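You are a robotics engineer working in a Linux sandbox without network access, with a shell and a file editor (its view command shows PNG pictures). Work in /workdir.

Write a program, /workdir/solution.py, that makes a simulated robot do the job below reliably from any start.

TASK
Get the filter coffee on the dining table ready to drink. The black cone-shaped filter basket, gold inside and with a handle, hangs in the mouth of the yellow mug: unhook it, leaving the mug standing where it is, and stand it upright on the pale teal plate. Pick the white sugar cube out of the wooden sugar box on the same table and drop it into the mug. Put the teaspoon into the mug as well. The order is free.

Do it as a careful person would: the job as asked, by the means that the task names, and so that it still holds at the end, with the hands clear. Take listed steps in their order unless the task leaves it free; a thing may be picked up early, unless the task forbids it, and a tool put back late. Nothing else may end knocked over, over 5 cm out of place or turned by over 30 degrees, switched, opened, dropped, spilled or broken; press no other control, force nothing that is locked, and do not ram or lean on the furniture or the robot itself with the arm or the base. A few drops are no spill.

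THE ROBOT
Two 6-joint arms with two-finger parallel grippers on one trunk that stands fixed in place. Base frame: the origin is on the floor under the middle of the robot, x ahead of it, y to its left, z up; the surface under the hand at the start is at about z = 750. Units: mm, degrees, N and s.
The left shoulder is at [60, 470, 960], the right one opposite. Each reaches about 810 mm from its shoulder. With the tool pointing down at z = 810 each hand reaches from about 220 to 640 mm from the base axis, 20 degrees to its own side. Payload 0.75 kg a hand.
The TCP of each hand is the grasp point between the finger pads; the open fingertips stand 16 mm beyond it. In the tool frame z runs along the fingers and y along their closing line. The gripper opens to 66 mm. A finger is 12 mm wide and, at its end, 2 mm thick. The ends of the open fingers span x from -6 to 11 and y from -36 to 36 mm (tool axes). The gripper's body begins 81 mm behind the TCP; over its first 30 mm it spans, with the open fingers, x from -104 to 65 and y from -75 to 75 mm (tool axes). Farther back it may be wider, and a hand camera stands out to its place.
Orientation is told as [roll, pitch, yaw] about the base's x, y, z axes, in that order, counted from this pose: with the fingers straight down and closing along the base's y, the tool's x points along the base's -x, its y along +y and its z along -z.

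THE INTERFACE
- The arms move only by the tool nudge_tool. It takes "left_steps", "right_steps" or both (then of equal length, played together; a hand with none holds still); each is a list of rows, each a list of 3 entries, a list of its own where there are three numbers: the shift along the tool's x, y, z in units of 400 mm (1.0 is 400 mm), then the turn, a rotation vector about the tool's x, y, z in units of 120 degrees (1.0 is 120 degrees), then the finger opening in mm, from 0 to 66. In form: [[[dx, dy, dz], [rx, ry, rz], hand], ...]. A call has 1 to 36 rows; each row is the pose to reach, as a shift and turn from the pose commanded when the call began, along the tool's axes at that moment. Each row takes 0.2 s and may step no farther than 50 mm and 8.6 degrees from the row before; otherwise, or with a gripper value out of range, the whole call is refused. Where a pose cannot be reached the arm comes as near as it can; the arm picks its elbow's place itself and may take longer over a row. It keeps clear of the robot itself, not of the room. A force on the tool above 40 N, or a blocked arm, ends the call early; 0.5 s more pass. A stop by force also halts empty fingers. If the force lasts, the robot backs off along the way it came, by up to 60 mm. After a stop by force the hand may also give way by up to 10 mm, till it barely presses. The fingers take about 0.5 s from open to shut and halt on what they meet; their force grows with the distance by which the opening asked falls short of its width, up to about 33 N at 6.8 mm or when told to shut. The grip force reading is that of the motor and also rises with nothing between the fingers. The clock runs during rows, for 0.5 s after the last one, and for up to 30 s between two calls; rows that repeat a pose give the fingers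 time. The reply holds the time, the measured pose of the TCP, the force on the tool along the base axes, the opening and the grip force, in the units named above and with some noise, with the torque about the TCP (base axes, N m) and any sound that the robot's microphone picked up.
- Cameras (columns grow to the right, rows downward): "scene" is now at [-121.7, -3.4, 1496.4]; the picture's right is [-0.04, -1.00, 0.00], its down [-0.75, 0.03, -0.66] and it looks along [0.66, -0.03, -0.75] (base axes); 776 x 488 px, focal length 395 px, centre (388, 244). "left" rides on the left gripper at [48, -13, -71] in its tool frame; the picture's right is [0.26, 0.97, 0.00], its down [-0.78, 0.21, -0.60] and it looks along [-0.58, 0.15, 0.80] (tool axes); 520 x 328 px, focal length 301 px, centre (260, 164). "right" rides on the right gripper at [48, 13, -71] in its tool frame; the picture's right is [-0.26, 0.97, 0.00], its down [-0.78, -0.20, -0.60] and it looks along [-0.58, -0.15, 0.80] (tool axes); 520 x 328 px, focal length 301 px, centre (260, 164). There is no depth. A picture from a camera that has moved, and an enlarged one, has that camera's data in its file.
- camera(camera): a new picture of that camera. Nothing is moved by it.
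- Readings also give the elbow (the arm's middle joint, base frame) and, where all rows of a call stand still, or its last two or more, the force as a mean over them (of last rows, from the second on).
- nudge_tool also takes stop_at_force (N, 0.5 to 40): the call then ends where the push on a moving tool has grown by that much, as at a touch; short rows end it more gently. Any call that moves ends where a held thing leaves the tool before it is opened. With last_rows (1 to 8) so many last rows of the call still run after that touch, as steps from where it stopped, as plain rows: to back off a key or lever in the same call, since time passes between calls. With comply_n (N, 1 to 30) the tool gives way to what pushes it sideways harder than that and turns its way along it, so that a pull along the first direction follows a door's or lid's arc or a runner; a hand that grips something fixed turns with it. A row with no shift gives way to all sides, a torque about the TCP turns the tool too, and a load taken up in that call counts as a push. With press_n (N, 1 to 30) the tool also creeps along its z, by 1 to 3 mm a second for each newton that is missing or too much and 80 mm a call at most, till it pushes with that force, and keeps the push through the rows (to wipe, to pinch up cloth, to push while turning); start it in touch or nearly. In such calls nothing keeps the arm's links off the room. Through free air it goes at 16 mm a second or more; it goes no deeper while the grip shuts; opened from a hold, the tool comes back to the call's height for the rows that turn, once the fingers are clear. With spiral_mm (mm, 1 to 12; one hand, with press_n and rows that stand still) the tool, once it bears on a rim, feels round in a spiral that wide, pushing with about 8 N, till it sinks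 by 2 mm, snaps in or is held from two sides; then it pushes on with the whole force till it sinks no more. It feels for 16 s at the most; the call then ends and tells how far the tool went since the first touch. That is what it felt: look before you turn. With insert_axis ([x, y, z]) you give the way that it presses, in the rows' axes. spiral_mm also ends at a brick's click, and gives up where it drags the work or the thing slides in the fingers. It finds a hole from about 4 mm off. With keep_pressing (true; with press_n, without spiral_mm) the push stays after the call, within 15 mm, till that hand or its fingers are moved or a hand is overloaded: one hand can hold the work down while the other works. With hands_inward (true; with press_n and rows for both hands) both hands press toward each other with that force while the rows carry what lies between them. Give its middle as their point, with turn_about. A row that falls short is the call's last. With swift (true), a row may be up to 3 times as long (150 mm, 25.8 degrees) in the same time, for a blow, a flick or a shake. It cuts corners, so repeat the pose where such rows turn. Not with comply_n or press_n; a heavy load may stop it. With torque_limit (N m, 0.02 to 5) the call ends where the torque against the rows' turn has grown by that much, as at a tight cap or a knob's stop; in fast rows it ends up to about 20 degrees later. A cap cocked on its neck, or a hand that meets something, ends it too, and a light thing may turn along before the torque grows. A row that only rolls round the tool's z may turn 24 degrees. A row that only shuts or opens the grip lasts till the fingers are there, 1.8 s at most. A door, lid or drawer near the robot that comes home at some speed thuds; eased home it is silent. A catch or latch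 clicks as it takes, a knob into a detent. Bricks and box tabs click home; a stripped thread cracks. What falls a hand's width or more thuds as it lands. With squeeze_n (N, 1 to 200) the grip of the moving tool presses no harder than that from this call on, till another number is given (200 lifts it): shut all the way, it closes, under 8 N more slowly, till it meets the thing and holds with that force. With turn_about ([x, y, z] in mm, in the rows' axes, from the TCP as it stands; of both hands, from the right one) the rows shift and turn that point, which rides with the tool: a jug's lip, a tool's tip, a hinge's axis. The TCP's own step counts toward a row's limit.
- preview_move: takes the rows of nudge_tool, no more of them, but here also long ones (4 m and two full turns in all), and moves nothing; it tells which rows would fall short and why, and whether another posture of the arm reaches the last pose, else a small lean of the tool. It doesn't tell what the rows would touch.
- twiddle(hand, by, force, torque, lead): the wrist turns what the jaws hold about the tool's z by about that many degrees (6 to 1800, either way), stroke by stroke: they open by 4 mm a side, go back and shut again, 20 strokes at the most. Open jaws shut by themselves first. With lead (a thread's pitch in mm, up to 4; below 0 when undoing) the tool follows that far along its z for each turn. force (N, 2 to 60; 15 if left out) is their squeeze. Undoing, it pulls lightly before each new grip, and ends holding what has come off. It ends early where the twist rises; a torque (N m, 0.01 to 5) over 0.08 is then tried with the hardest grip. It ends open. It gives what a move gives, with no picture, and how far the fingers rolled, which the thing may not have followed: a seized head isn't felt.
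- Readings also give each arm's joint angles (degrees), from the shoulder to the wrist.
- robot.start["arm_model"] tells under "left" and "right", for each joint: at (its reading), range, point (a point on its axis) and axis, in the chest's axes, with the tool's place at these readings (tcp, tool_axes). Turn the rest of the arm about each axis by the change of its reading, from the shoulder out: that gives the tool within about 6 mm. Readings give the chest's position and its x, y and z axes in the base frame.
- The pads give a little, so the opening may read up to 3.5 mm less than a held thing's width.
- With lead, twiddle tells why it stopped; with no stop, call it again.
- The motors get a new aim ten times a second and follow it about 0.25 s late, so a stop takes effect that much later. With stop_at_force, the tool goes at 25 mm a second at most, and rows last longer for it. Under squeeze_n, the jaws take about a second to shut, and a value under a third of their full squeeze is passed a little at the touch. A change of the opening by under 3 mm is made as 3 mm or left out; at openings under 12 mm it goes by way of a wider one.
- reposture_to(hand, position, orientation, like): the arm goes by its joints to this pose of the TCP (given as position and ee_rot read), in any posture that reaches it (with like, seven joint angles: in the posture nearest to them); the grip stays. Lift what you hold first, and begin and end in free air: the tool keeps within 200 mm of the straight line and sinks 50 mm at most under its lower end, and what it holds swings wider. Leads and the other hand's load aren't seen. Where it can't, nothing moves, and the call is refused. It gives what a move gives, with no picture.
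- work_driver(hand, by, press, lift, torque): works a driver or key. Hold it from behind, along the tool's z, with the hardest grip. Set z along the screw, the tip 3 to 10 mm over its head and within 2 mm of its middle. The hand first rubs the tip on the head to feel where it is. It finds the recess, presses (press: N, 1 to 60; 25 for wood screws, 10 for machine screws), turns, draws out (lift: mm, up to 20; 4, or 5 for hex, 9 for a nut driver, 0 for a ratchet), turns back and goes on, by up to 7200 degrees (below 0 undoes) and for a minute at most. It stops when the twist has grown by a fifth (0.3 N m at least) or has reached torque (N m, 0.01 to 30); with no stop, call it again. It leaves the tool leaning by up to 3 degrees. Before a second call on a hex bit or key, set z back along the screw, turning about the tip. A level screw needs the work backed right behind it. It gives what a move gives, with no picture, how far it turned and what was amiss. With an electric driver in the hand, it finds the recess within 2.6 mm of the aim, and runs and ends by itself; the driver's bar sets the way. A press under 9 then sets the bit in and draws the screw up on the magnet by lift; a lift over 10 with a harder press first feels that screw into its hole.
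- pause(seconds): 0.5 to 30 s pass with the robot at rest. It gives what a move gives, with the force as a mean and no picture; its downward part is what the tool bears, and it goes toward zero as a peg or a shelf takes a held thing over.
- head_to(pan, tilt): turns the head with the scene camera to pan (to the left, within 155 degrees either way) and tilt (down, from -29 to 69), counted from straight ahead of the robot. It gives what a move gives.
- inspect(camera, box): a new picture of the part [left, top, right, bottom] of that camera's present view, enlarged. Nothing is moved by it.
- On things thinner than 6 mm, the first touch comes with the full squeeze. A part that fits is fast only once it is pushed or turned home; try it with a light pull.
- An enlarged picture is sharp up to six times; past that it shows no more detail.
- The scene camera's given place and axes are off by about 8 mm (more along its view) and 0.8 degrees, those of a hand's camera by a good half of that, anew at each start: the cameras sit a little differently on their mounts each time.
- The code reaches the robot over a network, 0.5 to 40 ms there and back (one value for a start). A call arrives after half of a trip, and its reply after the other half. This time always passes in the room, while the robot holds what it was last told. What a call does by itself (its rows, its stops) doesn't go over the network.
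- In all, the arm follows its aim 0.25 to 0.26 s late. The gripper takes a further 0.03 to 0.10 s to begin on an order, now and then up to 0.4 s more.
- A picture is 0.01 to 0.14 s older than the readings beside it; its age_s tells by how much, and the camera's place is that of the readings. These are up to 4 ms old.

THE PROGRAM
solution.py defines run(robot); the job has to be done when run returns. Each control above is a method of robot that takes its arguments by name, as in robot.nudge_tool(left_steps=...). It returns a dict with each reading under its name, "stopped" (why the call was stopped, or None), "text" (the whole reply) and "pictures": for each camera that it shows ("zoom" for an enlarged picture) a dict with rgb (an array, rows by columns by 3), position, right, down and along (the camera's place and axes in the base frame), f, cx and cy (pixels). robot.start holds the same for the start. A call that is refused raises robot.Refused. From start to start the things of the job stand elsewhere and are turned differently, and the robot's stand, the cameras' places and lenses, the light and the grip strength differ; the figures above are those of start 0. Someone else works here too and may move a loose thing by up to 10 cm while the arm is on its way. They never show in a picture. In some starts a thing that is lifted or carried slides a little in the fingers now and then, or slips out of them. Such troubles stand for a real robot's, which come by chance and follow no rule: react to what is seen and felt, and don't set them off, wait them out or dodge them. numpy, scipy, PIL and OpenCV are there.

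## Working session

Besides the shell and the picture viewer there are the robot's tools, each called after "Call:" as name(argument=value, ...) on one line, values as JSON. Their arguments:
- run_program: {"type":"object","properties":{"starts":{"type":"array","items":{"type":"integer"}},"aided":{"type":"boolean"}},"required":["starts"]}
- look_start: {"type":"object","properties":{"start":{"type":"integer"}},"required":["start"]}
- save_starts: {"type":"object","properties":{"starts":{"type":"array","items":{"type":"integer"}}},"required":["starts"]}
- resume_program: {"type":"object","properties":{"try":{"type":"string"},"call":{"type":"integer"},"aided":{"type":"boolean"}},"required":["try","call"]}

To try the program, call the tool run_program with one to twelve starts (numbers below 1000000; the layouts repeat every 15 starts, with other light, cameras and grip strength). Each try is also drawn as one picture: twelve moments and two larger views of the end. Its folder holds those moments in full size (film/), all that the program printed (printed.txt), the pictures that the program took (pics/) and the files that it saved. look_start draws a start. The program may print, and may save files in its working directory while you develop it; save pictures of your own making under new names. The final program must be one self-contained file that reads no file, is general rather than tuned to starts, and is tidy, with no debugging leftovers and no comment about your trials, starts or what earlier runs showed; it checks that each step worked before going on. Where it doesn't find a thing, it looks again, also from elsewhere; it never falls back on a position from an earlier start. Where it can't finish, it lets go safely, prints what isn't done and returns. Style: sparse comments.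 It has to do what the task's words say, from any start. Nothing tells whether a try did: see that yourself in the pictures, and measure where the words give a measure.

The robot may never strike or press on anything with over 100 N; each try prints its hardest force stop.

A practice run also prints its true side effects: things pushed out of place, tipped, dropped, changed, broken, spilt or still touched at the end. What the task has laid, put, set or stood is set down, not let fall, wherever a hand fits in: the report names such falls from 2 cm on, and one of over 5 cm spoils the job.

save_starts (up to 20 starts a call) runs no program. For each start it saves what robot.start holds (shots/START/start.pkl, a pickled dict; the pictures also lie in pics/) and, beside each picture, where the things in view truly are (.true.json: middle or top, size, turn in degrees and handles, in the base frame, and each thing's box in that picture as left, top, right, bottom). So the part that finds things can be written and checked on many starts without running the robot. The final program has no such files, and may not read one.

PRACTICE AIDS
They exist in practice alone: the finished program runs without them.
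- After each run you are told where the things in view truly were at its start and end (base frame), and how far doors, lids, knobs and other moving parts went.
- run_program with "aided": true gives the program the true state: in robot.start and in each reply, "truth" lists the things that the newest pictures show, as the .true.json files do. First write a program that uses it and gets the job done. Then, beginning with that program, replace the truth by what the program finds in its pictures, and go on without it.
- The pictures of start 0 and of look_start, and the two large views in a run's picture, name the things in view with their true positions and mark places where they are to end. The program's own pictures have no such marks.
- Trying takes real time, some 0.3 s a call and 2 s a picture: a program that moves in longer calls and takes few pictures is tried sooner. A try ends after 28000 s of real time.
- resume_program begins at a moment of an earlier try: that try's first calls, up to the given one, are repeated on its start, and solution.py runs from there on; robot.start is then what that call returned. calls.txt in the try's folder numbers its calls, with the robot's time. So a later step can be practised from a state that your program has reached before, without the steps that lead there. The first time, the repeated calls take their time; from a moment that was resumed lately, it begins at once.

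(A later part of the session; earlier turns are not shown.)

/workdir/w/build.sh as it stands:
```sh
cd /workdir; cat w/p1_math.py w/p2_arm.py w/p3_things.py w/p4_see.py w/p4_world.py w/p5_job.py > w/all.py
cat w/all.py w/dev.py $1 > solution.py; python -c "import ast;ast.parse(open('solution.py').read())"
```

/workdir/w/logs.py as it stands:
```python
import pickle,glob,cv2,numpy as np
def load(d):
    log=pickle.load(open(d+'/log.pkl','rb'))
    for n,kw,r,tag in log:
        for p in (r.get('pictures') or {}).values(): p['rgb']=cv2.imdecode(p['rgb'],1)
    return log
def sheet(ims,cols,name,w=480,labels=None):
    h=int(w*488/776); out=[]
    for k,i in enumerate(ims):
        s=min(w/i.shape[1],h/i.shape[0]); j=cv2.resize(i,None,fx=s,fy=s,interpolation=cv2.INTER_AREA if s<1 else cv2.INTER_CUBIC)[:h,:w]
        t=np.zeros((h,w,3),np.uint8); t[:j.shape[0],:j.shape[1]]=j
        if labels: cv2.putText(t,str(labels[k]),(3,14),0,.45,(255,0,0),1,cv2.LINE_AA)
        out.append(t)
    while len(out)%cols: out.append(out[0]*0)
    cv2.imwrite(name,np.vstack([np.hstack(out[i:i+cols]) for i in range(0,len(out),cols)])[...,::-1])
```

```bash
cd /workdir; cat w/p3_things.py w/p4_see.py
```

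```text
# Weights of log red, green and blue that give a step of about 1 into a thing across a clear edge.
ANY, LIGHT, DARK, YELLOW, TEAL, WOOD = range(6)
CONTRASTS = np.array([[3, 3, 3], [3, 3, 3], [-1, -1, -1], [2, 2, -4], [-16, 8, 8], [7, 0, -7]], np.float32)


def ring(radius, height):
    return heading(np.arange(0, 360, 7.5)) * radius + UP * height


def rectangle(half, height):
    return np.array([[1, 1, 0], [-1, 1, 0], [-1, -1, 0], [1, -1, 0]]) * np.r_[half, 0] + UP * height


def silhouette(points, eye):
    toward = unit(eye - points.mean(0))
    right = unit(np.cross([0.01, 0.02, 1], toward))
    seen = (points - eye) @ np.c_[right, np.cross(toward, right), -toward]
    flat = seen[:, :2] / np.maximum(seen[:, 2:], 1)
    return points[cv2.convexHull(flat.astype(np.float32), returnPoints=False)[:, 0]]


def trace(corners, count, contrast):
    """Evenly spaced rows of point, direction and contrast, anticlockwise round a closed line."""
    steps = corners - np.roll(corners, 1, 0)
    ends = norm(steps).cumsum()
    marks = (np.arange(count) + 0.5) * ends[-1] / count
    i = np.searchsorted(ends, marks)
    return np.c_[corners[i] - unit(steps[i]) * (ends[i] - marks)[:, None], unit(steps[i]), np.full(count, contrast)]


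def solid_distance(beside, above):
    return np.where((beside > 0) & (above > 0), np.hypot(beside, above), np.maximum(beside, above))


def cylinder_distance(points, radius, top):
    return solid_distance(norm(points[..., :2]) - radius, points[..., 2] - top)


class Thing:
    """A thing of known shape. Its place in the belief is the middle of its foot, two leans and a heading."""

    SPREAD = 40, 40, 0.5, 0.3, 0.3, 20
    STEP, SYMMETRY, YAW_STEP = 3, 1, 1  # of the search
    ROUGH = 0.8  # error of the outline
    SHOWN, PROOF = 0.2, 0.5  # share of the outline that must be in view, and of that on edges
    STRICTER = 0.08, 0  # by how much both are higher when it is sought afresh

    def __init__(self, belief):
        self.name, self.belief, self.known = type(self).__name__.lower(), belief, False
        belief.add(self.name, self.SPREAD)

    def frame(self, place=None):
        place = self.belief[self.name] if place is None else place
        return place[:3], turn(np.r_[place[3:5], 0]) @ turn(UP, place[5])

    @property
    def origin(self):
        return self.belief[self.name][:3]

    def rests(self, spot):
        """Places and leans in which it may lie at a spot."""
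        return [[*spot, 0, 0]]

    def examine(self, view):
        """Learns from a picture what the outline does not tell."""

    def placed(self, points):
        origin, R = self.frame()
        return origin + points @ R.T

    def distance(self, points):
        origin, R = self.frame()
        return self.own_distance((points - origin) @ R)

    def outline(self, eye, place=None, every=1):
        """Points on the edges that show from there and their directions, in its own frame, and their contrasts."""
        origin, R = self.frame(place)
        rows = np.concatenate(self.edges((eye - origin) @ R))[every // 2::every]
        return rows[:, :3], rows[:, 3:6], rows[:, 6].astype(int)


class Basket(Thing):
    HEIGHT, RIM, FOOT, SLOPE = 80.5, 58.2, 42.2, 12
    BODY = np.r_[ring(59.5, HEIGHT), ring(FOOT, 0)]
    BULK = np.r_[BODY, ring(92, 30)]  # with the handle pointing any way
    SPREAD, STRICTER = (40, 40, 3, 4, 4, 0), (0.4, 0.12)
    handle = np.zeros(3)  # the way it points, in the basket's own frame; zero while unknown

    def examine(self, view):
        """The handle is where a black rivet shows in the gold wall."""
        outward, (origin, R) = heading(np.arange(0, 360, 2)), self.frame()
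        wall = outward * 54.3 + UP * 70
        pixels = view.project(self.placed(np.array([wall - 2 * UP, wall, wall + 2 * UP])))
        shown = sample(view.open, pixels).min(0)
        gold = sample(view.logs @ CONTRASTS[YELLOW], pixels).mean(0) * shown
        inward = UP * sin(self.SLOPE) - outward * cos(self.SLOPE)
        facing = (unit((view.camera()[0] - origin) @ R - wall) * inward).sum(1) > 0.25
        dip = (np.minimum(np.roll(gold, 4), np.roll(gold, -4)) - gold) * shown * facing
        if dip.max() > 0.6:
            self.handle = outward[dip.argmax()]

    def rests(self, spot):
        upright = [[*spot[:2], TABLE + height, 0, 0] for height in (Mug.HEIGHT, Plate.WELL)]
        return upright + [[*spot[:2], TABLE + self.FOOT * sin(lean), lean * cos(way), lean * sin(way)]
                          for lean in (26, 52, 90 - self.SLOPE) for way in range(0, 360, 780 // lean)]

    def edges(self, eye):
        mouth = [trace(ring(56.8, self.HEIGHT), 108, YELLOW)] * int(eye[2] > self.HEIGHT)
        return trace(silhouette(self.BODY, eye), 84, DARK), *mouth

    def own_distance(self, points):
        return cylinder_distance(points, 92, self.HEIGHT)


class Mug(Thing):
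    HEIGHT, RADIUS = 92, 37.5
    BODY = np.r_[ring(RADIUS, HEIGHT - 1), ring(RADIUS, 3)]
    PROOF = 0.42

    def edges(self, eye):
        return trace(silhouette(self.BODY, eye), 108, YELLOW), trace(ring(36, self.HEIGHT), 48, ANY)

    def own_distance(self, points):
        """The handle may point any way: its circle is to be shunned, but is no bar."""
        handle = cylinder_distance(points, 74, 78)
        return np.minimum(cylinder_distance(points, self.RADIUS, self.HEIGHT), np.maximum(handle, 3 + handle / 12))


class Plate(Thing):
    HEIGHT, WELL, RADIUS = 14.6, 6, 95
    BODY = ring(RADIUS, HEIGHT)

    def edges(self, eye):
        return [trace(self.BODY, 144, TEAL)]

    def own_distance(self, points):
        return cylinder_distance(points, self.RADIUS, self.HEIGHT)


class Box(Thing):
    HEIGHT, FLOOR = 54, 6
    OUTER, INNER = np.array([84.5, 54.1]), np.array([80, 48.6])
    BODY, MOUTH = np.r_[rectangle(OUTER, HEIGHT), rectangle(OUTER, 0)], rectangle(INNER, HEIGHT)
    STEP, SYMMETRY, YAW_STEP = 4, 180, 5

    def edges(self, eye):
        mouth = trace(self.MOUTH, 72, ANY)
        overhanging = np.cross(mouth[:, 3:6], eye - mouth[:, :3])[:, 2] < 0
        return trace(silhouette(self.BODY, eye), 108, WOOD), mouth[overhanging]

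    def own_distance(self, points):
        return solid_distance(abs((abs(points[..., :2]) - self.INNER).max(-1) - 8) - 8, points[..., 2] - self.HEIGHT)


class Cube(Thing):
    """In place of leans it has two shares by which its sides are shorter, as when it lies on a narrow face."""

    HEIGHT, HALF = 12, 8
    SPREAD = 40, 40, 0.5, 0.1, 0.1, 20
    BODY = np.r_[rectangle([HALF, HALF], HEIGHT), rectangle([HALF, HALF], 0)]
    STEP, SYMMETRY, YAW_STEP = 1.5, 90, 10
    ROUGH, SHOWN, PROOF, STRICTER = 0.4, 0.55, 0.6, (0.08, 0.05)

    def placed(self, points):
        less = self.belief[self.name][3:5]
        return super().placed(points * np.r_[1 - less, 1 + less.sum() * 2 * self.HALF / self.HEIGHT])

    def edges(self, eye):
        return trace(silhouette(self.BODY, eye), 48, ANY), trace(rectangle([7.6, 7.6], self.HEIGHT - 0.4), 48, LIGHT)

    def own_distance(self, points):
        return solid_distance((abs(points[..., :2]) - self.HALF).max(-1), points[..., 2] - self.HEIGHT)


class Spoon(Thing):
    HEIGHT, LENGTH = 7, 131
    BOWL = ring([20.2, 13, 0], 6.6) + [45.2, 0, 0]
    HANDLE = np.array([[25, -2.8], [25, 2.8], [-56, 5.7], [-65.5, 4.5], [-65.5, -4.5], [-56, -5.7]])
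    HANDLE = np.c_[HANDLE, np.full(6, 2.3)]
    BODY = np.r_[BOWL, HANDLE]
    STEP, SYMMETRY, YAW_STEP = 2, 360, 4
    ROUGH, PROOF = 0.5, 0.7

    def edges(self, eye):
        return trace(self.BOWL, 54, ANY), trace(self.HANDLE, 96, ANY)


def sample(image, pixels):
    return cv2.remap(image, pixels.astype(np.float32), None, cv2.INTER_LINEAR)


def slopes_of(image, blur):
    """Change across and down, scaled to the height of a sharp step."""
    smooth = cv2.GaussianBlur(image, (0, 0), blur)
    return [cv2.Sobel(smooth, -1, *way, scale=np.hypot(blur, 0.9) / 3.2) for way in ((1, 0), (0, 1))]


class View:
    """A picture, with the camera's true pose as a function of the belief."""

    def __init__(self, picture, camera, name):
        self.camera, self.name = camera, name
        self.logs = np.log(picture["rgb"].astype(np.float32) + 25)
        self.size = np.array(self.logs.shape[1::-1])
        self.focal, self.centre = picture["f"], np.array([picture["cx"], picture["cy"]]) - 0.5
        self.open = np.ones(self.size[::-1], np.uint8)

    def project(self, points, camera=None):
        eye, axes = camera or self.camera()
        seen = (points - eye) @ axes
        return self.centre + self.focal * seen[..., :2] / np.maximum(seen[..., 2:], 1)

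    def scale(self, points):
        eye, axes = self.camera()
        return self.focal / np.maximum((points - eye) @ axes[:, 2], 30)

    def normals(self, points, directions):
        """Pixels of points on an outline, and the way into it."""
        pixels, farther = self.project(np.array([points, points + 0.1 * directions]))
        return pixels, unit(farther - pixels) @ [[0, -1], [1, 0]]

    def paint(self, mask, corners, value):
        eye, axes = self.camera()
        depth = (corners - eye) @ axes[:, 2] - 5
        front, back = np.nonzero(np.outer(depth > 0, depth <= 0))
        cuts = corners[front] + (corners[back] - corners[front]) * (depth[front] / (depth[front] - depth[back]))[:, None]
        if depth.max() > 0:
            pixels = self.project(np.r_[corners[depth > 0], cuts])
            cv2.fillConvexPoly(mask, cv2.convexHull(pixels.round().astype(np.int32)), value)

    def box_round(self, points, margin):
        pixels, margins = self.project(points), margin * self.scale(points)[:, None]
        low = np.clip((pixels - margins).min(0), 0, self.size - 40)
        return np.r_[low, np.clip((pixels + margins).max(0), low + 40, self.size)].astype(int).tolist()

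    def evidence(self, contrast, free, shrink, width):
        """For 16 ways into a thing: maps of how much each pixel speaks for or against such an edge near it."""
        image = cv2.resize(self.logs @ CONTRASTS[contrast], None, fx=shrink, fy=shrink, interpolation=cv2.INTER_AREA)
        free = cv2.resize(free, image.shape[::-1], interpolation=cv2.INTER_AREA)
        across, down = slopes_of(image, 0.7)
        steep, way = np.hypot(across, down), np.arctan2(down, across)
        floor = 1.5 * np.median(steep)
        strength = np.clip((steep - floor) / (steep + 0.3), 0, 1) * (free > 0.99)
        maps = []
        for angle in np.arange(16, dtype=np.float32) * np.pi / 8:
            agreement = np.cos(way - angle)
            agreement = agreement * (agreement if contrast == ANY else agreement.clip(0))
            maps.append(cv2.dilate(strength * np.square(agreement**2), np.ones((width, width))))
        return [(maps[k] - np.maximum(maps[k - 4], maps[k - 12]) / 2 - 0.2) * free for k in range(16)]

    def search(self, thing, free, places, reach, unlikely):
        """Slides the outline over a grid round each of the places; gives the best scores and their places."""
        eye, axes = self.camera()
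        pitch = thing.STEP * np.median(self.scale(places[:, :3] + UP * thing.HEIGHT))
        shrink = min(1, 4 / pitch)
        lens = np.r_[shrink * np.c_[self.focal * np.eye(2), self.centre + 0.5 - 0.5 / shrink], [UP]] @ axes.T
        marks = np.arange(-reach, reach + 0.1, thing.STEP)
        grid, maps, costs, found = level_grid(marks, marks), {}, {}, []
        for place in places:
            origin, R = thing.frame(place)
            points, directions, contrasts = thing.outline(eye, place, every=3)
            points = origin + points @ R.T
            ways = (bearing(self.normals(points, directions @ R.T)[1]) / 22.5).round().astype(int) % 16
            scores = np.zeros(grid.shape[:2], np.float32)
            for point, way, contrast in zip(points + grid[0, 0] - eye, ways, contrasts):
                if contrast not in maps:
                    maps[contrast] = self.evidence(contrast, free, shrink, 5 if pitch > 3 else 3)
                warp = lens @ np.c_[AHEAD * thing.STEP, LEFT * thing.STEP, point]
                scores += cv2.warpPerspective(maps[contrast][way], warp, scores.shape, flags=cv2.WARP_INVERSE_MAP)
            if tuple(origin) not in costs:
                costs[tuple(origin)] = unlikely(thing, origin + grid)
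            scores = scores / len(points) - costs[tuple(origin)]
            found.append((scores.max(), place + np.r_[grid.reshape(-1, 3)[scores.argmax()], 0, 0, 0]))
        return sorted(found, key=lambda match: -match[0])[:3]

    def match(self, thing, free, slopes, reach):
        """Finds the edge beside each point of the outline; gives their misfits and the shares seen and borne out."""
        own, directions, contrasts = thing.outline(self.camera()[0])
        pixels, normals = self.normals(thing.placed(own), directions @ thing.frame()[1].T)
        scale = self.scale(thing.placed(own))
        rough = np.hypot(thing.ROUGH * scale, 0.7)
        reach = np.maximum(reach * scale, 3 * rough)
        shares = np.linspace(-1, 1, 61)
        probes = pixels[:, None] + (shares * reach[:, None])[..., None] * normals[:, None]
        across, down = ((sample(slope, probes) * CONTRASTS[contrasts][:, None]).sum(-1) for slope in slopes)
        inward = across * normals[:, :1] + down * normals[:, 1:]
        inward = np.where(contrasts[:, None] == ANY, abs(inward), inward)
        peaks = (inward >= np.roll(inward, 1, 1)) & (inward > np.roll(inward, -1, 1)) & (abs(shares) < 1)
        clear = sample(free, probes) > 0.99
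        strength = (inward - abs(down * normals[:, :1] - across * normals[:, 1:])).clip(0) * peaks * clear
        chosen = (np.sqrt(strength) * np.exp(-shares**2)).argmax(1)
        rows = np.arange(len(own))
        edges, strength, miss = probes[rows, chosen], strength[rows, chosen], shares[chosen] * reach
        trust = strength.clip(0, 0.5) * 2 / (1 + (3 * miss / reach)**2)
        weights = np.sqrt(trust * 16 / len(own)) / rough

        def misfits():
            return ((self.project(thing.placed(own)) - edges) * normals).sum(1) * weights

        borne_out = (strength > 0.25) & (abs(miss) < 1.5 * rough)
        return misfits, clear[:, 30].mean(), borne_out.sum() / max(1, clear[:, 30].sum())


def pose_of(picture):
    axes = Rotation.from_matrix(np.c_[picture["right"], picture["down"], picture["along"]]).as_matrix()
    return np.array(picture["position"], float), axes


class HandCamera:
    """Knows where a camera sits on its hand, from how the fingers look in its pictures."""

    def __init__(self, arm):
        self.arm, self.whole = arm, arm.robot.start["pictures"][arm.side]
        (eye, axes), (tip, R) = pose_of(self.whole), arm.read
        self.told, self.axes = (eye - tip) @ R, R.T @ axes
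        self.seat, self.seat_cost = self.told, 0

    def pose(self):
        tip, R = self.arm.pose()
        return tip + R @ self.seat, R @ self.axes

    def finger_corners(self, side):
        """Corners of a fingertip and the ways of the edges that run back from them, from the tips' middle."""
        corners = np.array([[5, 2.45, 0], [5, 0, 0], [-4.5, 0, 0], [-1.24, 2.04, -17.34]]) + LEFT * self.arm.gap / 2
        ways = np.array([[0.21, 0.42, -1], [0.193, 0.108, -1], [-0.37, 0.1, -1]])
        return corners * [1, side, 1], ways * [1, side, 1]

    def seat_by_fingers(self, picture):
        view, lines = self.view(picture), []
        for side in (-1, 1):
            (outer, near, far, hole), (outer_way, near_way, far_way) = self.finger_corners(side)
            lines += [np.linspace(near, far, 10), np.linspace(outer, outer + 24 * outer_way, 16),
                      np.linspace(far, far + 26 * far_way, 16), np.linspace(hole, hole + 14 * far_way, 10),
                      np.linspace(hole, hole + 8 * near_way, 8)]
        points = np.concatenate([line[1:-1] for line in lines])
        farther = np.concatenate([line[2:] for line in lines])
        camera = self.told, self.axes
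        normals = unit(view.project(farther, camera) - view.project(points, camera)) @ [[0, -1], [1, 0]]
        slopes = slopes_of(view.logs.mean(-1), 2.5)
        ways = np.array([self.axes[:, 0], self.axes[:, 1], -unit(self.told)])

        def cost(shifts):
            pixels = view.project(points - (shifts @ ways)[:, None], camera)
            inward = abs(sum(sample(slope, pixels) * normal for slope, normal in zip(slopes, normals.T)))
            return -(inward / (inward + 0.3)).mean(-1)

        shift, least = best_of(cost, (-15, -15, -28), (15, 15, 28), 12000)
        if least < self.seat_cost:
            self.seat, self.seat_cost = self.told + shift @ ways, least

    def view(self, picture):
        view, (tip, R) = View(picture, self.pose, self.arm.side), self.arm.pose()
        for corners, ways in map(self.finger_corners, (-1, 1)):
            view.paint(view.open, tip + np.r_[corners, corners[:3] + ways * [[62], [80], [80]]] @ R.T, 0)
        return view
```

```bash
cd /workdir; cat w/p4_world.py w/dev.py
```

```text
class World:
    """What is known of the things on the table, and the means of looking for them."""

    TILES = combinations((320, 520, 720), (-300, -100, 100, 300), (TABLE,)).T
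    TILE = 110
    AREA = level_grid(np.arange(150, 1100, 5), np.arange(-600, 600, 5), TABLE)

    def __init__(self, robot):
        self.robot, self.belief, self.scene = robot, Belief(), robot.start["pictures"]["scene"]
        self.belief.add("scene", [8, 8, 8, 0.7, 0.7, 0.7])
        self.arms = [Arm(robot, side, self.belief) for side in ("left", "right")]
        self.cameras = {arm: HandCamera(arm) for arm in self.arms}
        self.things = [kind(self.belief) for kind in (Basket, Mug, Box, Plate, Spoon, Cube)]
        self.basket, self.mug, self.box, self.plate, self.spoon, self.cube = self.things
        self.top = np.ones(self.AREA.shape[:2], np.float32)

    def clearance(self, points, ignore=()):
        room = [solid_distance(points[..., 0] - 180, points[..., 2] - 835)]
        room += [thing.distance(points) for thing in self.things[:4] if thing.known and thing not in ignore]
        return np.min(room, 0)

    def boxed(self, thing, spot):
        return thing is self.cube and spot[2] > TABLE + Box.FLOOR / 2

    def free(self, view, thing, spot):
        """Where in a picture the thing could show."""
        mask = np.full_like(view.open, not self.boxed(thing, spot))
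        if self.boxed(thing, spot):
            view.paint(mask, self.box.placed(rectangle(Box.INNER - 2, Box.HEIGHT)), 1)
        else:
            for other in self.things[:self.things.index(thing)]:
                foot = other.HEIGHT / 3 * (thing is self.cube)  # the cube may lie in front of it
                if other.known:
                    view.paint(mask, other.placed(np.maximum(other.BODY * 1.03, [-np.inf, -np.inf, foot])), 0)
        return cv2.erode(mask & view.open, np.ones((7, 7)), borderValue=0).astype(np.float32)

    def on_top(self, spots):
        return sample(self.top, (spots - self.AREA[0, 0])[..., :2] / 5)

    def unlikely(self, thing, spots):
        """Penalty on places that are off the table, in the box's walls or away from where the thing was."""
        cost = 0.2 * (1 - self.on_top(spots))
        if self.boxed(thing, spots[0, 0]):
            cost = cost + (self.box.distance(spots) < 3)
        return cost + thing.known * 0.001 * np.minimum(50, norm(spots - thing.origin))

    def search(self, view, thing, spots, reach):
        """Best matches near the spots, however it is turned; without spots, near where it is and as it is turned."""
        now = self.belief[thing.name]
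        places = [[*rest, now[5]] for spot in spots for rest in thing.rests(spot)] or [now]
        count = int(min(180 if len(spots) else 12, thing.SYMMETRY / 2) / thing.YAW_STEP)
        turns = np.outer(np.arange(-count, count + 1), [0, 0, 0, 0, 0, thing.YAW_STEP])
        places = (np.array(places)[:, None] + turns).reshape(-1, 6)
        return view.search(thing, self.free(view, thing, places[0]), places, reach, self.unlikely)

    def fit(self, view, thing, place):
        """Draws the outline from a place onto the edges near it, and leaves the belief as it was."""
        belief, before = self.belief, self.belief.state()
        free, slopes = self.free(view, thing, place), slopes_of(view.logs, 1.2)
        belief.restart(thing.name, place, thing.SPREAD)
        fresh = belief.state()
        for steps in (2.5, 2, 1.5, 1, 0.6, 0):
            misfits, shown, proof = view.match(thing, free, slopes, steps * thing.STEP)
            belief.update(fresh, misfits, (view.name, thing.name))
        after, (belief.mean, belief.cov) = belief.state(), before
        return (shown > thing.SHOWN) * proof * shown**0.25, shown, proof, misfits, after

    def see(self, view, thing, spots=(), reach=60):
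        """Searches a picture for a thing and, if it is there, corrects the belief by it."""
        belief, matches = self.belief, self.search(view, thing, spots, reach)
        score = matches[0][0]
        places = [place for other, place in matches if other > score - 0.1] + [belief[thing.name]] * thing.known
        _, shown, proof, misfits, moved = max((self.fit(view, thing, place) for place in places), key=lambda fit: fit[0])
        self.last = dict(score=score, seen=shown, borne=proof, surprise=0, place=moved[0][belief.part[thing.name]], known=thing.known)  # DEV
        least_shown, least_proof = np.multiply(thing.STRICTER, len(spots) > 0) + (thing.SHOWN, thing.PROOF)
        if shown < least_shown or proof < least_proof or score < 0.25 * shown * thing.PROOF:
            return False
        belief.loosen(thing.name, np.array(thing.SPREAD) / 60)
        before, belief.mean = belief.state(), moved[0].copy()
        surprise = -norm(misfits())**2
        for _ in range(3):
            belief.update(before, misfits, (view.name, thing.name))
        change = belief.mean - before[0]
        surprise += change @ np.linalg.pinv(before[1], hermitian=True) @ change + norm(misfits())**2
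        self.last["surprise"] = surprise * thing.known  # DEV
        if surprise > 25 or not thing.known:
            belief.mean, belief.cov = moved
            belief.loosen(view.name, np.repeat([1.5, 0.2], 3) * (thing.known and view.name != "scene"))
        thing.known = True
        thing.examine(view)
        return True

    def picture(self, camera, box=None):
        if box is None:
            return self.robot.camera(camera=camera)["pictures"][camera]
        return self.robot.inspect(camera=camera, box=box)["pictures"]["zoom"]

    def face_table(self):
        """Turns the head to the table and takes the largest bright patch for its top."""
        self.robot.head_to(pan=0, tilt=50)
        self.scene = self.picture("scene")
        view = self.scene_view(self.scene)
        red = sample(view.logs[..., 0], view.project(self.AREA))
        bright = cv2.erode((red > np.percentile(red, 80) - 0.3).astype(np.uint8), np.ones((7, 7)))
        patches = cv2.findContours(bright, cv2.RETR_EXTERNAL, cv2.CHAIN_APPROX_SIMPLE)[0]
        self.top = cv2.fillConvexPoly(0 * self.top, cv2.convexHull(max(patches, key=cv2.contourArea)), 1)

    def scene_view(self, picture):
        eye, axes = pose_of(picture)
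        return View(picture, lambda: (eye + self.belief["scene"][:3], turn(self.belief["scene"][3:]) @ axes), "scene")

    def zoom(self, points, margin):
        return self.scene_view(self.picture("scene", self.scene_view(self.scene).box_round(points, margin)))

    def check(self, thing, spot=None):
        """Looks with the scene camera near a spot, or near where the thing was."""
        spot = thing.origin if spot is None else spot
        reach = 80 if thing is self.cube else self.TILE
        view = self.zoom(np.array(thing.rests(spot))[:, :3] + UP * thing.HEIGHT / 2, reach + (0 if thing is self.cube else 25))
        return self.see(view, thing, [spot], reach)

    def find(self, thing):
        """Looks with the scene camera where the thing was, then all over the table."""
        if thing.known and self.check(thing):
            return True
        thing.known, view = False, self.zoom(self.TILES, self.TILE)
        for _ in range(3):
            spot = self.search(view, thing, self.TILES, self.TILE)[0][1][:3]
            if self.check(thing, spot):
                return True
            view.paint(view.open, spot + ring(self.TILE, 0), 0)
        return False

    def survey(self, arm):
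        """Finds the errors of an arm and its camera from the open fingers and the large things in view."""
        camera, picture = self.cameras[arm], self.picture(arm.side)
        camera.seat_by_fingers(picture)
        view = camera.view(picture)
        return any([self.see(view, thing) for thing in self.things[:4] if thing.known and len(self.sight(arm, thing))])

    def sight(self, arm, thing):
        """The points of a thing's outline that a hand's camera should see; none if they are too few."""
        view = self.cameras[arm].view(self.cameras[arm].whole)
        points = thing.placed(thing.outline(view.camera()[0])[0])
        shown = sample(self.free(view, thing, thing.origin), view.project(points)[None])[0] > 0.5
        return points[shown & (shown.mean() > 1.4 * thing.SHOWN)]

    def hand_zoom(self, arm, points, margin):
        camera = self.cameras[arm]
        return camera.view(self.picture(arm.side, camera.view(camera.whole).box_round(points, margin)))

    def confirm(self, arm, thing):
        """Follows a thing with a hand's camera; fails if it is not where it ought to show."""
        points = self.sight(arm, thing)
        return not len(points) or self.see(self.hand_zoom(arm, points, 22), thing)

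    def mouth(self):
        """Brightness in and round the mouth of the mug, as the scene camera sees it."""
        middle = self.mug.origin + UP * Mug.HEIGHT
        view, marks = self.zoom(middle[None], 80), np.arange(-60, 60.0)
        logs = sample(view.logs[..., 0], view.project(middle + level_grid(marks, marks)))
        return cv2.GaussianBlur(logs - np.median(logs), (0, 0), 1.5)




import pickle, time, traceback
np.set_printoptions(precision=1, suppress=True, linewidth=200)
class Log:
    def __init__(s,robot,verbose=True): s._r=robot; s.start=robot.start; s.Refused=robot.Refused; s.log=[('start',{},robot.start,None)]; s.v=verbose; s.truth=None; s.now={}; s._tag=None; s.see(robot.start)
    def tag(s,t): s._tag=t
    def see(s,r):
        if r.get('truth'):
            old=s.truth or {}; s.truth=dict(old)
            for t in r['truth']:
                o=s.now.get(t['name']); s.truth[t['name']]=t
                if o and (np.abs(np.array(o['centre'])-t['centre']).max()>1.5 or abs(o['tilt']-t['tilt'])>1 or abs(o['yaw']-t['yaw'])>2): print('      *',t['name'],t['centre'],'yaw',t['yaw'],'tilt',t['tilt'],t['foot_top_z']); s.now[t['name']]=t
                elif not o: s.now[t['name']]=t
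    def __getattr__(s,n):
        f=getattr(s._r,n)
        def g(**kw):
            r=f(**kw); s.log.append((n,kw,r,s._tag))
            if s.v and n=='nudge_tool':
                for side in('left','right'):
                    if side+'_steps' in kw:
                        R=Rotation.from_euler("xyz", r[side + "_ee_rot"], degrees=True).as_matrix() @ DOWNWARD
                        print('  #%d t%.1f'%(len(s.log)-1,r['time']),side[0],len(kw[side+'_steps']),r[side+'_position']+R@TIP,r[side+'_ee_rot'],'F',r[side+'_ft_force'],'gap',r[side+'_finger_gap'],sys._getframe(2).f_code.co_name,sys._getframe(3).f_code.co_name,sys._getframe(4).f_code.co_name)
            elif n in('camera','inspect'): print('  #%d'%(len(s.log)-1),n,kw['camera'],s._tag)
            s._tag=None
            if 'time' in r:
                t=[x for x in r['text'].split('\n') if not x.startswith(('left_','right_','chest','head','time','stops so far','stopped in')) and 'joints allow' not in x]
                if t or r['stopped']: print('  #%d !!'%(len(s.log)-1),r['stopped'],t)
            s.see(r); return r
        return g
    def save(s):
        out=[]
        for n,kw,r,tag in s.log:
            r=dict(r)
            if r.get('pictures'): r['pictures']={k:{**p,'rgb':cv2.imencode('.png',p['rgb'])[1]} for k,p in r['pictures'].items()}
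            out.append((n,kw,r,tag))
        pickle.dump(out,open('log.pkl','wb'))
import sys, builtins
_trace=[]
def print(*a):
    t=' '.join(str(x) for x in a); _trace.append(t)
    if t.startswith(('Done','Not done','cpu','!')) or '!!' in t: builtins.print(t[:230])
_see=World.see
def see(w,v,t,spots=(),reach=60):
    ok=_see(w,v,t,spots,reach); L=w.last; n=len(w.robot.log)-1
    s='%d %s %s %s sc %.2f seen %.2f bo %.2f sur %.0f'%(n,v.name,t.name,'ok' if ok else 'NO',L['score'],L['seen'],L['borne'],L['surprise'])
    print('     SEE',s,w.belief[t.name] if ok else L['place'],w.belief[v.name])
    im=(np.exp(v.logs)-25).round().clip(0,255).astype(np.uint8); place=w.belief[t.name] if ok else L['place']; o,R=t.frame(place)
    for u in v.project(o+t.outline(v.camera()[0],place,2)[0]@R.T):
        if abs(u).max()<3000: cv2.circle(im,tuple(np.round(u*16).astype(int).tolist()),20,(255,0,0),-1,cv2.LINE_AA,4)
    _rows.append(dict(i=n,cam=v.name,thing=t.name,ok=ok,tag='wide' if len(spots) else 'near',**L,err='',s=s,im=cv2.imencode('.jpg',im)[1]))
    return ok
World.see=see; _rows=[]
_run=run
def run(robot):
    robot=Log(robot)
    try: _run(robot)
    except Exception: print('!'+traceback.format_exc()); raise
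    finally: robot.save(); pickle.dump(_rows,open('rows.pkl','wb')); print('cpu',round(time.process_time())); open('trace.txt','w').write('\n'.join(_trace))
```

```bash
cd /workdir; cat w/p5_job.py
```

```text
def hand_shape(arm, gap):
    """Points on the fingers, the camera and the gripper's body, from the middle of the fingertips."""
    depth = np.arange(0, 90, 7)
    thickness = np.minimum(2.3 + 0.42 * depth, 27)
    across, back = combinations((-4.5, 0, 5), (0, 6, 12))
    finger = np.r_[np.c_[across * (1 + back / 16), 0.1 * back, -back],
                   np.c_[np.interp(depth, (0, 52, 60, 70, 77), (5, 16, 24, 24, 16)), thickness, -depth],
                   np.c_[np.interp(depth, (0, 66, 77), (-4.5, -30, -24)), thickness, -depth]]
    rail = combinations((-24, 13), range(-75, 76, 15), (-90,)).T
    motor = combinations((-115, -70), (-25, 25), (-110, -145)).T
    camera = np.concatenate([ring(9, -84)[::8], *(ring(15, z)[::6] for z in range(-96, -170, -12))])
    body = np.r_[rail, motor, camera + [49, -12.5 * arm.sign, 0]]
    sides = np.repeat([0.5, -0.5, 0], [len(finger), len(finger), len(body)])
    return np.r_[finger, finger * [1, -1, 1], body] + np.multiply.outer(gap, np.outer(sides, LEFT))


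class Hands:
    """Moves the arms among the things without touching them."""

    def __init__(self, world):
        self.world, self.arms = world, world.arms
        self.loads = {arm: np.zeros((0, 3)) for arm in self.arms}

    def room(self, arm, tips, R, gap=None, ignore=()):
        """Least distance from the table and the things: of the hand with that gap, or of the hand as it is."""
        shape = hand_shape(arm, arm.gap if gap is None else gap)
        if gap is None and arm.holding:
            shape = np.r_[shape, self.loads[arm]]
        points = tips[..., None, :] + shape @ R.swapaxes(-1, -2)
        over_table = points[..., 2] - TABLE + np.maximum(0, 30 - norm(shape * [1, 0, 1]))
        return np.minimum(over_table, self.world.clearance(points, ignore)).min(-1)

    def risk(self, arm, tips, R, gap, ignore=()):
        """Near 0 for poses with room to spare, over 1 for those out of reach or in collision."""
        return np.exp(-arm.slack(arm.solve(tips, R)) / 5) + np.exp(-self.room(arm, tips, R, gap, ignore) / 5)

    def travel(self, arm, tip, R):
        """Swings the joints to a pose, on an arc high enough to clear the things."""
        goal = arm.solve(tip, R)
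        share = np.linspace(0, 1, 200)[:, None]
        for hump in range(0, 36, 5):
            path = arm.angles + share * (goal - arm.angles) + [0, hump, 0, 0, 0, 0] * np.sin(np.pi * share)
            tips, axes = arm.pose(path)
            room = self.room(arm, tips[::4], axes[::4])
            if room.min() > min(40, room[0] - 2, room[-1] - 2):
                break
        pace = np.maximum(norm(np.diff(tips, axis=0)) / (28 if arm.holding else 38),
                          norm(turn_vector(axes[1:] @ axes[:-1].swapaxes(1, 2))) / 7).cumsum()
        phase = np.linspace(0, 2 * np.pi, int(1.2 * pace[-1]) + 3)[1:]
        marks = pace[-1] * (phase - 0.35 * np.sin(phase)) / (2 * np.pi)
        return arm.follow(path[np.searchsorted(pace[:-1], marks) + 1])

    def withdraw(self, arm):
        """Lifts the hand until it is clear of everything."""
        for _ in range(5):
            tip, R = arm.pose()
            if self.room(arm, tip, R) > 35 and tip[2] > TABLE + 90:
                break
            ways = np.array([UP, unit(UP - R[:, 2]), -R[:, 2]]) * 45
            within_reach = arm.slack(arm.solve(tip + ways, np.array([R] * 3))) > -3
            arm.shift(ways[within_reach.argmax() if within_reach.any() else 2])

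    def park(self, arm):
        tip = np.array([330, 400 * arm.sign, 1080.0])
        for _ in range(2):
            self.withdraw(arm)
            if norm(arm.pose()[0] - tip) > 40:
                self.travel(arm, tip, leaning(0, 0))
        arm.realign()

    def outlook(self, arm, spot, toward):
        """Cost and pose from which a hand's camera sees a spot, as nearly as it can from that direction."""
        seat = self.world.cameras[arm].seat
        ray = unit([14, 0, 12] - seat)

        def pose(values):
            yaw, tilt, roll, distance = values.T
            R = leaning(bearing(spot - arm.shoulder) + yaw, tilt) @ turn(UP, roll)
            return spot - R @ seat - distance[..., None] * (R @ ray), R

        def cost(values):
            tips, R = pose(values)
            return (np.exp(-arm.slack(arm.solve(tips, R)) / 8) + np.exp(3 - self.room(arm, tips, R, 66) / 15)
                    + acos(R @ ray @ -unit(toward)) / 40 + norm((values[:, 2:] - [0, 290]) / [500, 200])**2)

        values, least = best_of(cost, (-70, -25, -180, 220), (70, 75, 180, 350), 1000)
        return least, *pose(values)

    def overlook(self, arm, spot, toward):
        cost, tip, R = self.outlook(arm, spot, toward)
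        print("overlook", arm.side, cost, tip, arm.solve(tip, R))  # DEV
        arm.opening = 66.0
        return cost < 1.5 and self.travel(arm, tip, R)

    def orient(self, arm):
        """Lets an arm find its errors by looking at things that the scene camera has found."""
        for thing in self.world.things[:4]:
            if thing.known:
                toward = UP + 0.6 * unit((arm.shoulder - thing.origin) * [1, 1, 0])
                if self.overlook(arm, thing.origin + UP * 20, toward) and self.world.survey(arm):
                    break
        self.park(arm)

    def peer(self, thing, spot, toward=UP):
        """Looks for a thing near a spot with the nearer hand's camera."""
        world, arm = self.world, min(self.arms, key=lambda arm: norm(arm.shoulder - spot))
        found = False
        if self.overlook(arm, spot, toward):
            world.survey(arm)
            found = world.see(world.hand_zoom(arm, spot[None], World.TILE), thing, [spot], World.TILE)
        self.park(arm)
        return found

    def seek(self, thing):
        """Looks for a thing with the scene camera and then from the hands, first round where it was."""
        world = self.world
        if thing is world.cube:
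            if world.find(world.box):
                floor = world.box.origin + UP * Box.FLOOR
                slants = UP + 0.3 * heading([45, -45, 135])
                if world.check(thing, floor) or any(self.peer(thing, floor, toward) for toward in slants):
                    return True
            world.find(world.spoon)  # so that its bowl is not taken for the cube
        last = np.r_[thing.origin[:2], TABLE]
        spots = [last, *(last + ring(100, 0)[::8]), *sorted(World.TILES, key=lambda spot: norm(spot - last))]
        return world.find(thing) or any(self.peer(thing, spot) for spot in spots)

    def close_in(self, arm, thing, tip, R, gap, standoffs):
        """Comes in along the fingers, steering by the hand's camera; gives the pose to grasp at, or None."""
        origin, axes = thing.frame()
        planned, offset, grasp = (tip, R), (tip - origin) @ axes, axes.T @ R
        arm.opening = float(gap)
        if not self.travel(arm, tip + R @ [0.2, 0, -1] * standoffs[0], R):
            return None
        for standoff in standoffs[1:]:
            if not self.world.confirm(arm, thing):
                return None
            origin, axes = thing.frame()
            tip, R = origin + axes @ offset, axes @ grasp
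            if norm(tip - planned[0]) > 12 or norm(turn_vector(R @ planned[1].T)) > 12:
                return None
            if not arm.steer(tip - standoff * R[:, 2], R, within=1.2 + standoff / 12):
                return None
        return tip, R

    def take(self, arm, thing, bulk, widths, lift):
        """Shuts the fingers and lifts, if what they meet is as wide as the thing; tells whether it is held."""
        if not widths[0] < arm.grip(0) < widths[1]:
            arm.grip(widths[1] + 12)
            return False
        tip, R = arm.pose()
        self.loads[arm] = (thing.placed(bulk[::3]) - tip) @ R
        thing.known = False
        return arm.shift(lift, step=9) and arm.holding

    def put_back(self, arm, tip, R):
        self.withdraw(arm)
        self.travel(arm, tip - 80 * R[:, 2], R)
        arm.steer(tip + UP * 8, R, within=3, step=10)
        arm.touch_down(tip[2] - 18)

    def let_go(self, arm, gap, away=None):
        if arm.opening == 0:
            arm.grip(gap)
        if arm.pose()[0][2] < TABLE + 230:
            arm.shift(-65 * arm.pose()[1][:, 2] if away is None else away)
        self.park(arm)

    def abandon(self):
        """Sets down whatever is held where it is."""
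        for arm in self.arms:
            with contextlib.suppress(arm.robot.Refused):
                if arm.holding:
                    arm.touch_down(TABLE, step=6)
                self.let_go(arm, 40)


class Job:
    BASKET_GAP, SPOON_GAP = 44, 30
    SPOON_HOLD = 104  # from the end of the bowl to the fingers
    TRIES = 8

    def __init__(self, robot):
        self.world = World(robot)
        self.hands, self.arms = Hands(self.world), self.world.arms
        self.cube_tries = []
        self.undone = ["basket onto the plate", "sugar cube into the mug", "teaspoon into the mug"]

    @staticmethod
    def rim_pinches():
        """Ways to pinch the basket's wall, in its own frame: fingertips, tool axes and the fingers' slant."""
        tilt, side, azimuth = combinations(range(15, 56, 5), (-1, 1), range(0, 360, 10))
        outward, along = heading(azimuth), heading(azimuth + 90 * side)
        down = -UP * cos(Basket.SLOPE) - outward * sin(Basket.SLOPE)
        z = down * cos(tilt)[:, None] + along * sin(tilt)[:, None]
        x = down * sin(tilt)[:, None] - along * cos(tilt)[:, None]
        tips = outward * Basket.RIM + UP * Basket.HEIGHT + down * 10 + z * (11 / cos(tilt))[:, None]
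        return tips, np.stack([x, np.cross(z, x), z], -1), tilt * side

    def pinch_risks(self, arm, origin, axes):
        tips, R, _ = self.rim_pinches()
        tips, R = origin + tips @ axes.T, axes @ R
        return tips, R, np.max([self.hands.risk(arm, tips + shift, R, self.BASKET_GAP, [self.world.basket])
                                for shift in (0, UP * 40, -85 * R[..., 2])], 0)

    def carry_basket(self, arm, slant):
        """Carries the pinched basket to just above the plate; gives the pose to set it down at, or None."""
        hands, (tip, R) = self.hands, arm.pose()
        tips, axes, risks = self.pinch_risks(arm, self.world.plate.origin + UP * Plate.WELL, np.eye(3))
        costs = risks + norm(arm.solve(tips, axes) - arm.angles) / 400 + 10 * (self.rim_pinches()[2] != slant)
        goals = [(tips[i], axes[i]) for i in np.argsort(costs)[:12] if costs[i] < 1.5]
        for (goal, upright), level in itertools.product(goals, (0.3, 0.45, 0.6, 1)):
            hover = goal + UP * 28
            way, turns = line((tip, R), (np.r_[hover[:2], tip[2]], upright), 20)
            way[:, 2] = np.interp(np.linspace(0, 1, len(way)), (level, level + 0.35), (tip[2], hover[2]))
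            if arm.slack(arm.solve(way, turns)).min() > 0 and hands.room(arm, way, turns).min() > 12:
                return arm.glide(*zip(way, turns), (hover, upright), step=28) and (goal, upright)
        for goal, upright in goals[:1]:  # no low, straight way, as when it lies on its side
            hands.withdraw(arm)
            return hands.travel(arm, goal + UP * 70, upright) and arm.shift(-40 * UP) and (goal, upright)
        return None

    def stand_basket(self, arm, slant):
        plate = self.world.plate
        for _ in range(self.TRIES):
            aimed_at = plate.origin
            goal = arm.holding and self.carry_basket(arm, slant)
            if not goal:
                return False
            if not self.world.check(plate) or norm(plate.origin - aimed_at) < 12:
                arm.steer(goal[0] + UP * 10, goal[1], within=4, step=8)
                return arm.touch_down(goal[0][2] - 20)
        return False

    def move_basket(self):
        basket, (on_rim, _, slants), plans = self.world.basket, self.rim_pinches(), []
        if not basket.handle.any():
            self.hands.peer(basket, basket.placed(UP * 40), basket.frame()[1][:, 2])
        at_handle = unit(on_rim * [1, 1, 0]) @ basket.handle > cos(35)
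        for arm in self.arms:
            tips, axes, risks = self.pinch_risks(arm, *basket.frame())
            at_plate = self.pinch_risks(arm, self.world.plate.origin + UP * Plate.WELL, np.eye(3))[2]
            risks = np.maximum(risks + at_handle, [at_plate[slants == slant].min() for slant in slants])
            i = np.argmin(risks + abs(slants) / 150)
            plans.append((risks[i], arm, tips[i], axes[i], slants[i]))
        risk, arm, tip, R, slant = min(plans, key=lambda plan: plan[0])
        print("basket plan", basket.handle, arm.side, risk, slant, tip, arm.solve(tip, R))  # DEV
        if risk > 1:
            return False
        home = self.hands.close_in(arm, basket, tip, R, self.BASKET_GAP, (85, 45, 0, 0))
        stood = (home and self.hands.take(arm, basket, Basket.BULK, (1.2, 9), UP * 35)
                 and self.stand_basket(arm, slant))
        if arm.holding and not stood:
            self.hands.put_back(arm, *home)
        self.hands.let_go(arm, self.BASKET_GAP)
        basket.handle = Basket.handle
        return stood

    def place_basket(self):
        basket, plate, stood = self.world.basket, self.world.plate, False
        for attempt in range(self.TRIES + 1):
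            if not (self.hands.seek(basket) and self.hands.seek(plate)):
                return False
            off_middle = norm(basket.origin - plate.origin - UP * Plate.WELL)
            if stood and off_middle < 22 and basket.frame()[1][2, 2] > cos(6):
                return True
            if attempt < self.TRIES and self.hands.seek(self.world.mug):
                stood = self.move_basket()
        return False

    def into_mug(self, arm, plan):
        """Brings the load into the mouth of the mug, following the mug if it has moved."""
        world, hands, mug = self.world, self.hands, self.world.mug
        for _ in range(self.TRIES):
            hands.withdraw(arm)
            aimed_at = mug.origin
            risk, tip, R, above = plan()
            print("mug plan", arm.side, risk, tip, arm.solve(tip, R))  # DEV
            if risk > 1 or not (arm.holding and hands.travel(arm, above, R) and arm.holding):
                return False
            if not world.check(mug):
                hands.park(arm)
                if not world.find(mug) or norm(mug.origin - aimed_at) < 10 and not hands.travel(arm, above, R):
                    return False
            shift = mug.origin - aimed_at
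            if norm(shift) < 10:
                return (arm.steer(above + shift, R, within=5) and arm.holding
                        and arm.steer(tip + shift, R, within=4, step=10) and arm.holding)
        return False

    def drop_plan(self, arm):
        mug, risk = self.world.mug, self.hands.risk
        yaw, tilt = combinations(bearing(mug.origin - arm.shoulder) + np.arange(-40, 41, 10), range(10, 61, 5))
        R, tip = leaning(yaw, tilt), mug.origin + UP * (Mug.HEIGHT + 3)
        tips = np.tile(tip, (len(R), 1))
        risks = np.maximum(risk(arm, tips, R, 30, [mug]), risk(arm, tips + UP * 45, R, 30))
        i = np.argmin(risks + tilt / 300)
        return risks[i], tip, R[i], tip + UP * 45

    def cube_pinch(self, arm):
        """Cost, pose and gap of the pinch on the cube that best keeps off the walls round it."""
        world, (origin, axes) = self.world, self.world.cube.frame()
        top = origin + UP * Cube.HEIGHT

        def pinch(values):
            yaw, tilt, lean, gap = values.T[:4]
            R = turn(heading(yaw), lean) @ leaning(yaw, tilt)
            return origin + (turn(UP, yaw) @ values[..., 4:, None])[..., 0], R, gap

        def cost(values):
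            yaw, tilt, lean, _, along, across, height = values.T
            tips, R, gap = pinch(values)
            points = tips[:, None] + hand_shape(arm, gap) @ R.swapaxes(1, 2)
            room = np.min([world.clearance(points), world.cube.distance(points), 3 * (points - origin)[..., 2] + 2], (0, 2))
            slack = np.minimum(*(arm.slack(arm.solve(tips - back * R[..., 2], R)) for back in (0, 100)))
            eyes = tips + R @ (world.cameras[arm].seat - [0, 0, 40])
            hidden = world.clearance(top + np.linspace(0.1, 0.6, 9)[:, None, None] * (eyes - top)).min(0) < 3
            unevenness = np.c_[wrap(yaw - bearing(axes[:, 0]), 90) / 45, lean / 45, (tilt - 15) / 120, along / 10,
                               across / 20, (height + Cube.HALF * sin(abs(lean)) - 4.5) / 9]
            repeats = sum(np.exp(-(norm(tips - tip) / 20)**2 - (norm(turn_vector(R @ tried.T)) / 12)**2)
                          for tip, tried in self.cube_tries)
            return np.exp(-room / 3) + np.exp(-slack / 5) + 0.2 * hidden + 0.3 * repeats + norm(unevenness)**2

        values, least = min((best_of(cost, (yaw - 45, -35, -25, 21, -4, -5, 3), (yaw + 45, 55, 25, 34, 4, 5, 8), 800)
                             for yaw in bearing(axes[:, 0]) + np.arange(0, 360, 90)), key=lambda best: best[1])
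        print("cube plan", arm.side, least, values)  # DEV
        return least, *pinch(values)

    def move_cube(self):
        cube, plans = self.world.cube, []
        for arm in self.arms:
            cost, tip, R, gap = self.cube_pinch(arm)
            plans.append((max(cost, self.drop_plan(arm)[0]), arm, tip, R, gap))
        cost, arm, tip, R, gap = min(plans, key=lambda plan: plan[0])
        if cost > 3.5:
            return False
        self.cube_tries.append((tip, R))
        home = self.hands.close_in(arm, cube, tip, R, gap, (95, 55, 22, 0))
        dropped = (home and self.hands.take(arm, cube, Cube.BODY, (8, 23), -70 * R[:, 2])
                   and self.into_mug(arm, lambda: self.drop_plan(arm)))
        if arm.holding and not dropped:
            self.hands.put_back(arm, *home)
        if not cube.known:
            self.world.belief[cube.name] = [*arm.pose()[0][:2], TABLE, 0, 0, 0]
        self.hands.let_go(arm, 30 if dropped else gap)
        return dropped

    def place_cube(self):
        world = self.world
        for _ in range(self.TRIES):
            if not (self.hands.seek(world.mug) and self.hands.seek(world.cube)):
                return False
            if self.move_cube() and not world.check(world.cube, world.mug.origin):
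                return True
        return False

    def dip_plan(self, arm, to_bowl):
        """Best pose to let go of the spoon in the mug, given the spoon's direction in the tool's axes."""
        mug = self.world.mug.origin
        yaw, tilt, roll = combinations(bearing(mug - arm.shoulder) + np.arange(-60, 61, 10), range(20, 81, 4),
                                       range(-180, 180, 15))
        R = leaning(yaw, tilt) @ turn(UP, roll)
        R = R[(R @ to_bowl)[:, 2] < -sin(66)]
        way = R @ to_bowl
        steep = -way[:, 2:]
        tips = mug + UP * 55 - way * (self.SPOON_HOLD - 27 / steep)
        above = tips - way * (Mug.HEIGHT - 3) / steep
        risks = np.max([self.hands.risk(arm, at, R, self.SPOON_GAP) for at in (tips - UP * 15, above, tips + UP * 35)], 0)
        i = np.argmin(risks + abs(acos(steep[:, 0]) - 14) / 100)
        return risks[i], tips[i], R[i], above[i]

    def spoon_pinches(self, arm, origin, yaw, hold, flip, slant):
        """Poses just over the spoon's handle, with the fingers slanting toward its bowl, and their risks."""
        R = leaning(yaw + flip, slant * cos(flip))
        tips = origin + heading(yaw) * np.expand_dims(Spoon.LENGTH / 2 - hold, -1) + UP * 9
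        return tips, R, np.max([self.hands.risk(arm, tips + shift, R, self.SPOON_GAP)
                                for shift in (-7 * UP, UP * 55, -80 * R[..., 2])], 0)

    def spoon_plan(self, arm):
        """Cost and pose of the best pinch on the spoon; if it is unfit for dipping, a pose to lay it anew at."""
        origin, axes = self.world.spoon.frame()
        hold, flip, slant = grips = combinations((self.SPOON_HOLD, 85, 62), (0, 180), range(-42, 43, 6))
        tips, R, risks = self.spoon_pinches(arm, origin, bearing(axes[:, 0]), *grips)
        unfit = (hold < self.SPOON_HOLD) | (slant < 0)
        i = np.argmin(risks + unfit + abs(slant - 28) / 150 - flip / 1800)
        print("spoon plan", arm.side, risks[i], grips[:, i], arm.solve(tips[i], R[i]))  # DEV
        if unfit[i]:
            risk, handier = self.handier_place(arm, grips[:, i])
            return 0.9 + max(risks[i], risk), tips[i], R[i], handier
        risk = max(risks[i], self.dip_plan(arm, axes[:, 0] @ R[i])[0])
        return risk + abs(slant[i] - 28) / 150, tips[i], R[i], None

    def handier_place(self, arm, grip):
        """Risk and pose of laying the held spoon on free table top so that it can be pinched for dipping."""
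        world, (way, yaw) = self.world, combinations(range(0, 360, 20), range(0, 360, 20))
        spots = world.mug.origin + 170 * heading(way)
        tips, R, risks = self.spoon_pinches(arm, spots, yaw, *grip)
        risks += np.minimum(*(self.spoon_pinches(arm, spots, yaw, self.SPOON_HOLD, flip, 28)[2] for flip in (0, 180)))
        around = spots[:, None] + ring(Spoon.LENGTH / 2 + 15, 0)
        risks += (world.clearance(around).min(1) < 0) + 2 * (1 - world.on_top(around).min(1))
        i = risks.argmin()
        return risks[i], (tips[i], R[i])

    def move_spoon(self):
        spoon, hands = self.world.spoon, self.hands
        arm, cost, tip, R, handier = min(((arm, *self.spoon_plan(arm)) for arm in self.arms), key=lambda plan: plan[1])
        if cost > 2:
            return
        home = hands.close_in(arm, spoon, tip, R, self.SPOON_GAP, (80, 40, 10, 0))
        if home and arm.touch_down(TABLE - 10):
            to_bowl = spoon.frame()[1][:, 0] @ arm.pose()[1]
            dipped = (hands.take(arm, spoon, Spoon.BODY, (3, 16), UP * 70) and not handier
                      and self.into_mug(arm, lambda: self.dip_plan(arm, to_bowl)))
            if dipped:
                arm.touch_down(arm.pose()[0][2] - 15, step=3.5)
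            elif arm.holding:
                hands.put_back(arm, *(handier or home))
        hands.let_go(arm, 36, UP * 50)

    def place_spoon(self):
        world = self.world
        for _ in range(self.TRIES):
            if not (self.hands.seek(world.spoon) and self.hands.seek(world.mug)):
                return False
            before = world.mouth()
            self.move_spoon()
            if not world.spoon.known and self.hands.seek(world.mug):
                change = abs(world.mouth() - before)
                print("! mouth", [(change > k).sum() for k in (0.08, 0.12, 0.2)])  # DEV
                if (change > 0.12).sum() > 100:
                    return True
        return False

    def do(self):
        for arm in self.arms:
            self.hands.park(arm)
        self.world.face_table()
        for thing in self.world.things[:4]:
            self.world.find(thing)
        for arm in self.arms:
            self.hands.orient(arm)
        for step, name in zip((self.place_basket, self.place_cube, self.place_spoon), list(self.undone)):
            if step():
                self.undone.remove(name)
            elif step == self.place_basket and self.world.basket.origin[2] > TABLE + 50:
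                break


def run(robot):
    job = Job(robot)
    try:
        job.do()
    except robot.Refused as refusal:
        print("Stopped by a refused call:", refusal)
        job.hands.abandon()
    print("Not done: " + ", ".join(job.undone) if job.undone else "Done.")
```

```bash
cd /workdir; sh w/build.sh; tail -5 solution.py; cat w/stat.py; ls runs | tail -5
```

```text
def run(robot):
    robot=Log(robot)
    try: _run(robot)
    except Exception: print('!'+traceback.format_exc()); raise
    finally: robot.save(); pickle.dump(_rows,open('rows.pkl','wb')); print('cpu',round(time.process_time())); open('trace.txt','w').write('\n'.join(_trace))
import sys; sys.path.insert(0,'w')
from logs import *
np.set_printoptions(precision=2,suppress=True,linewidth=200)
rows=[]; G={}
for f in sorted(glob.glob('runs/'+sys.argv[1]+'/rows.pkl')):
    for r in pickle.load(open(f,'rb')): r['d']=f.split('start')[1].split('/')[0]; rows.append(r)
for r in rows: G.setdefault((r['thing'],'scene' if r['cam']=='scene' else 'hand',r['tag'],r['ok']),[]).append(r)
if len(sys.argv)==2:
  for k,v in sorted(G.items()):
    q=lambda f:np.percentile([r[f] for r in v],[0,10,50] if k[3] else [50,100])
    print(*k,len(v),'sc',q('score'),'seen',q('seen'),'bo',q('borne'),'sur',np.percentile([r['surprise'] for r in v],[50,90,100]).round())
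else:
    L=[r for r in rows if eval(sys.argv[2],{},r)]; n=int(sys.argv[3]) if len(sys.argv)>3 else 12; print(len(L))
    L=[L[i] for i in np.unique(np.linspace(0,len(L)-1,n).astype(int))]
    sheet([cv2.imdecode(r['im'],1) for r in L],3 if len(L)<=9 else 4,'w/a.png',480 if len(L)<=9 else 420,[r['d']+' '+r['s'] for r in L])
rp_011_start5
rp_011_start6
rp_011_start7
rp_011_start8
rp_011_start9
```

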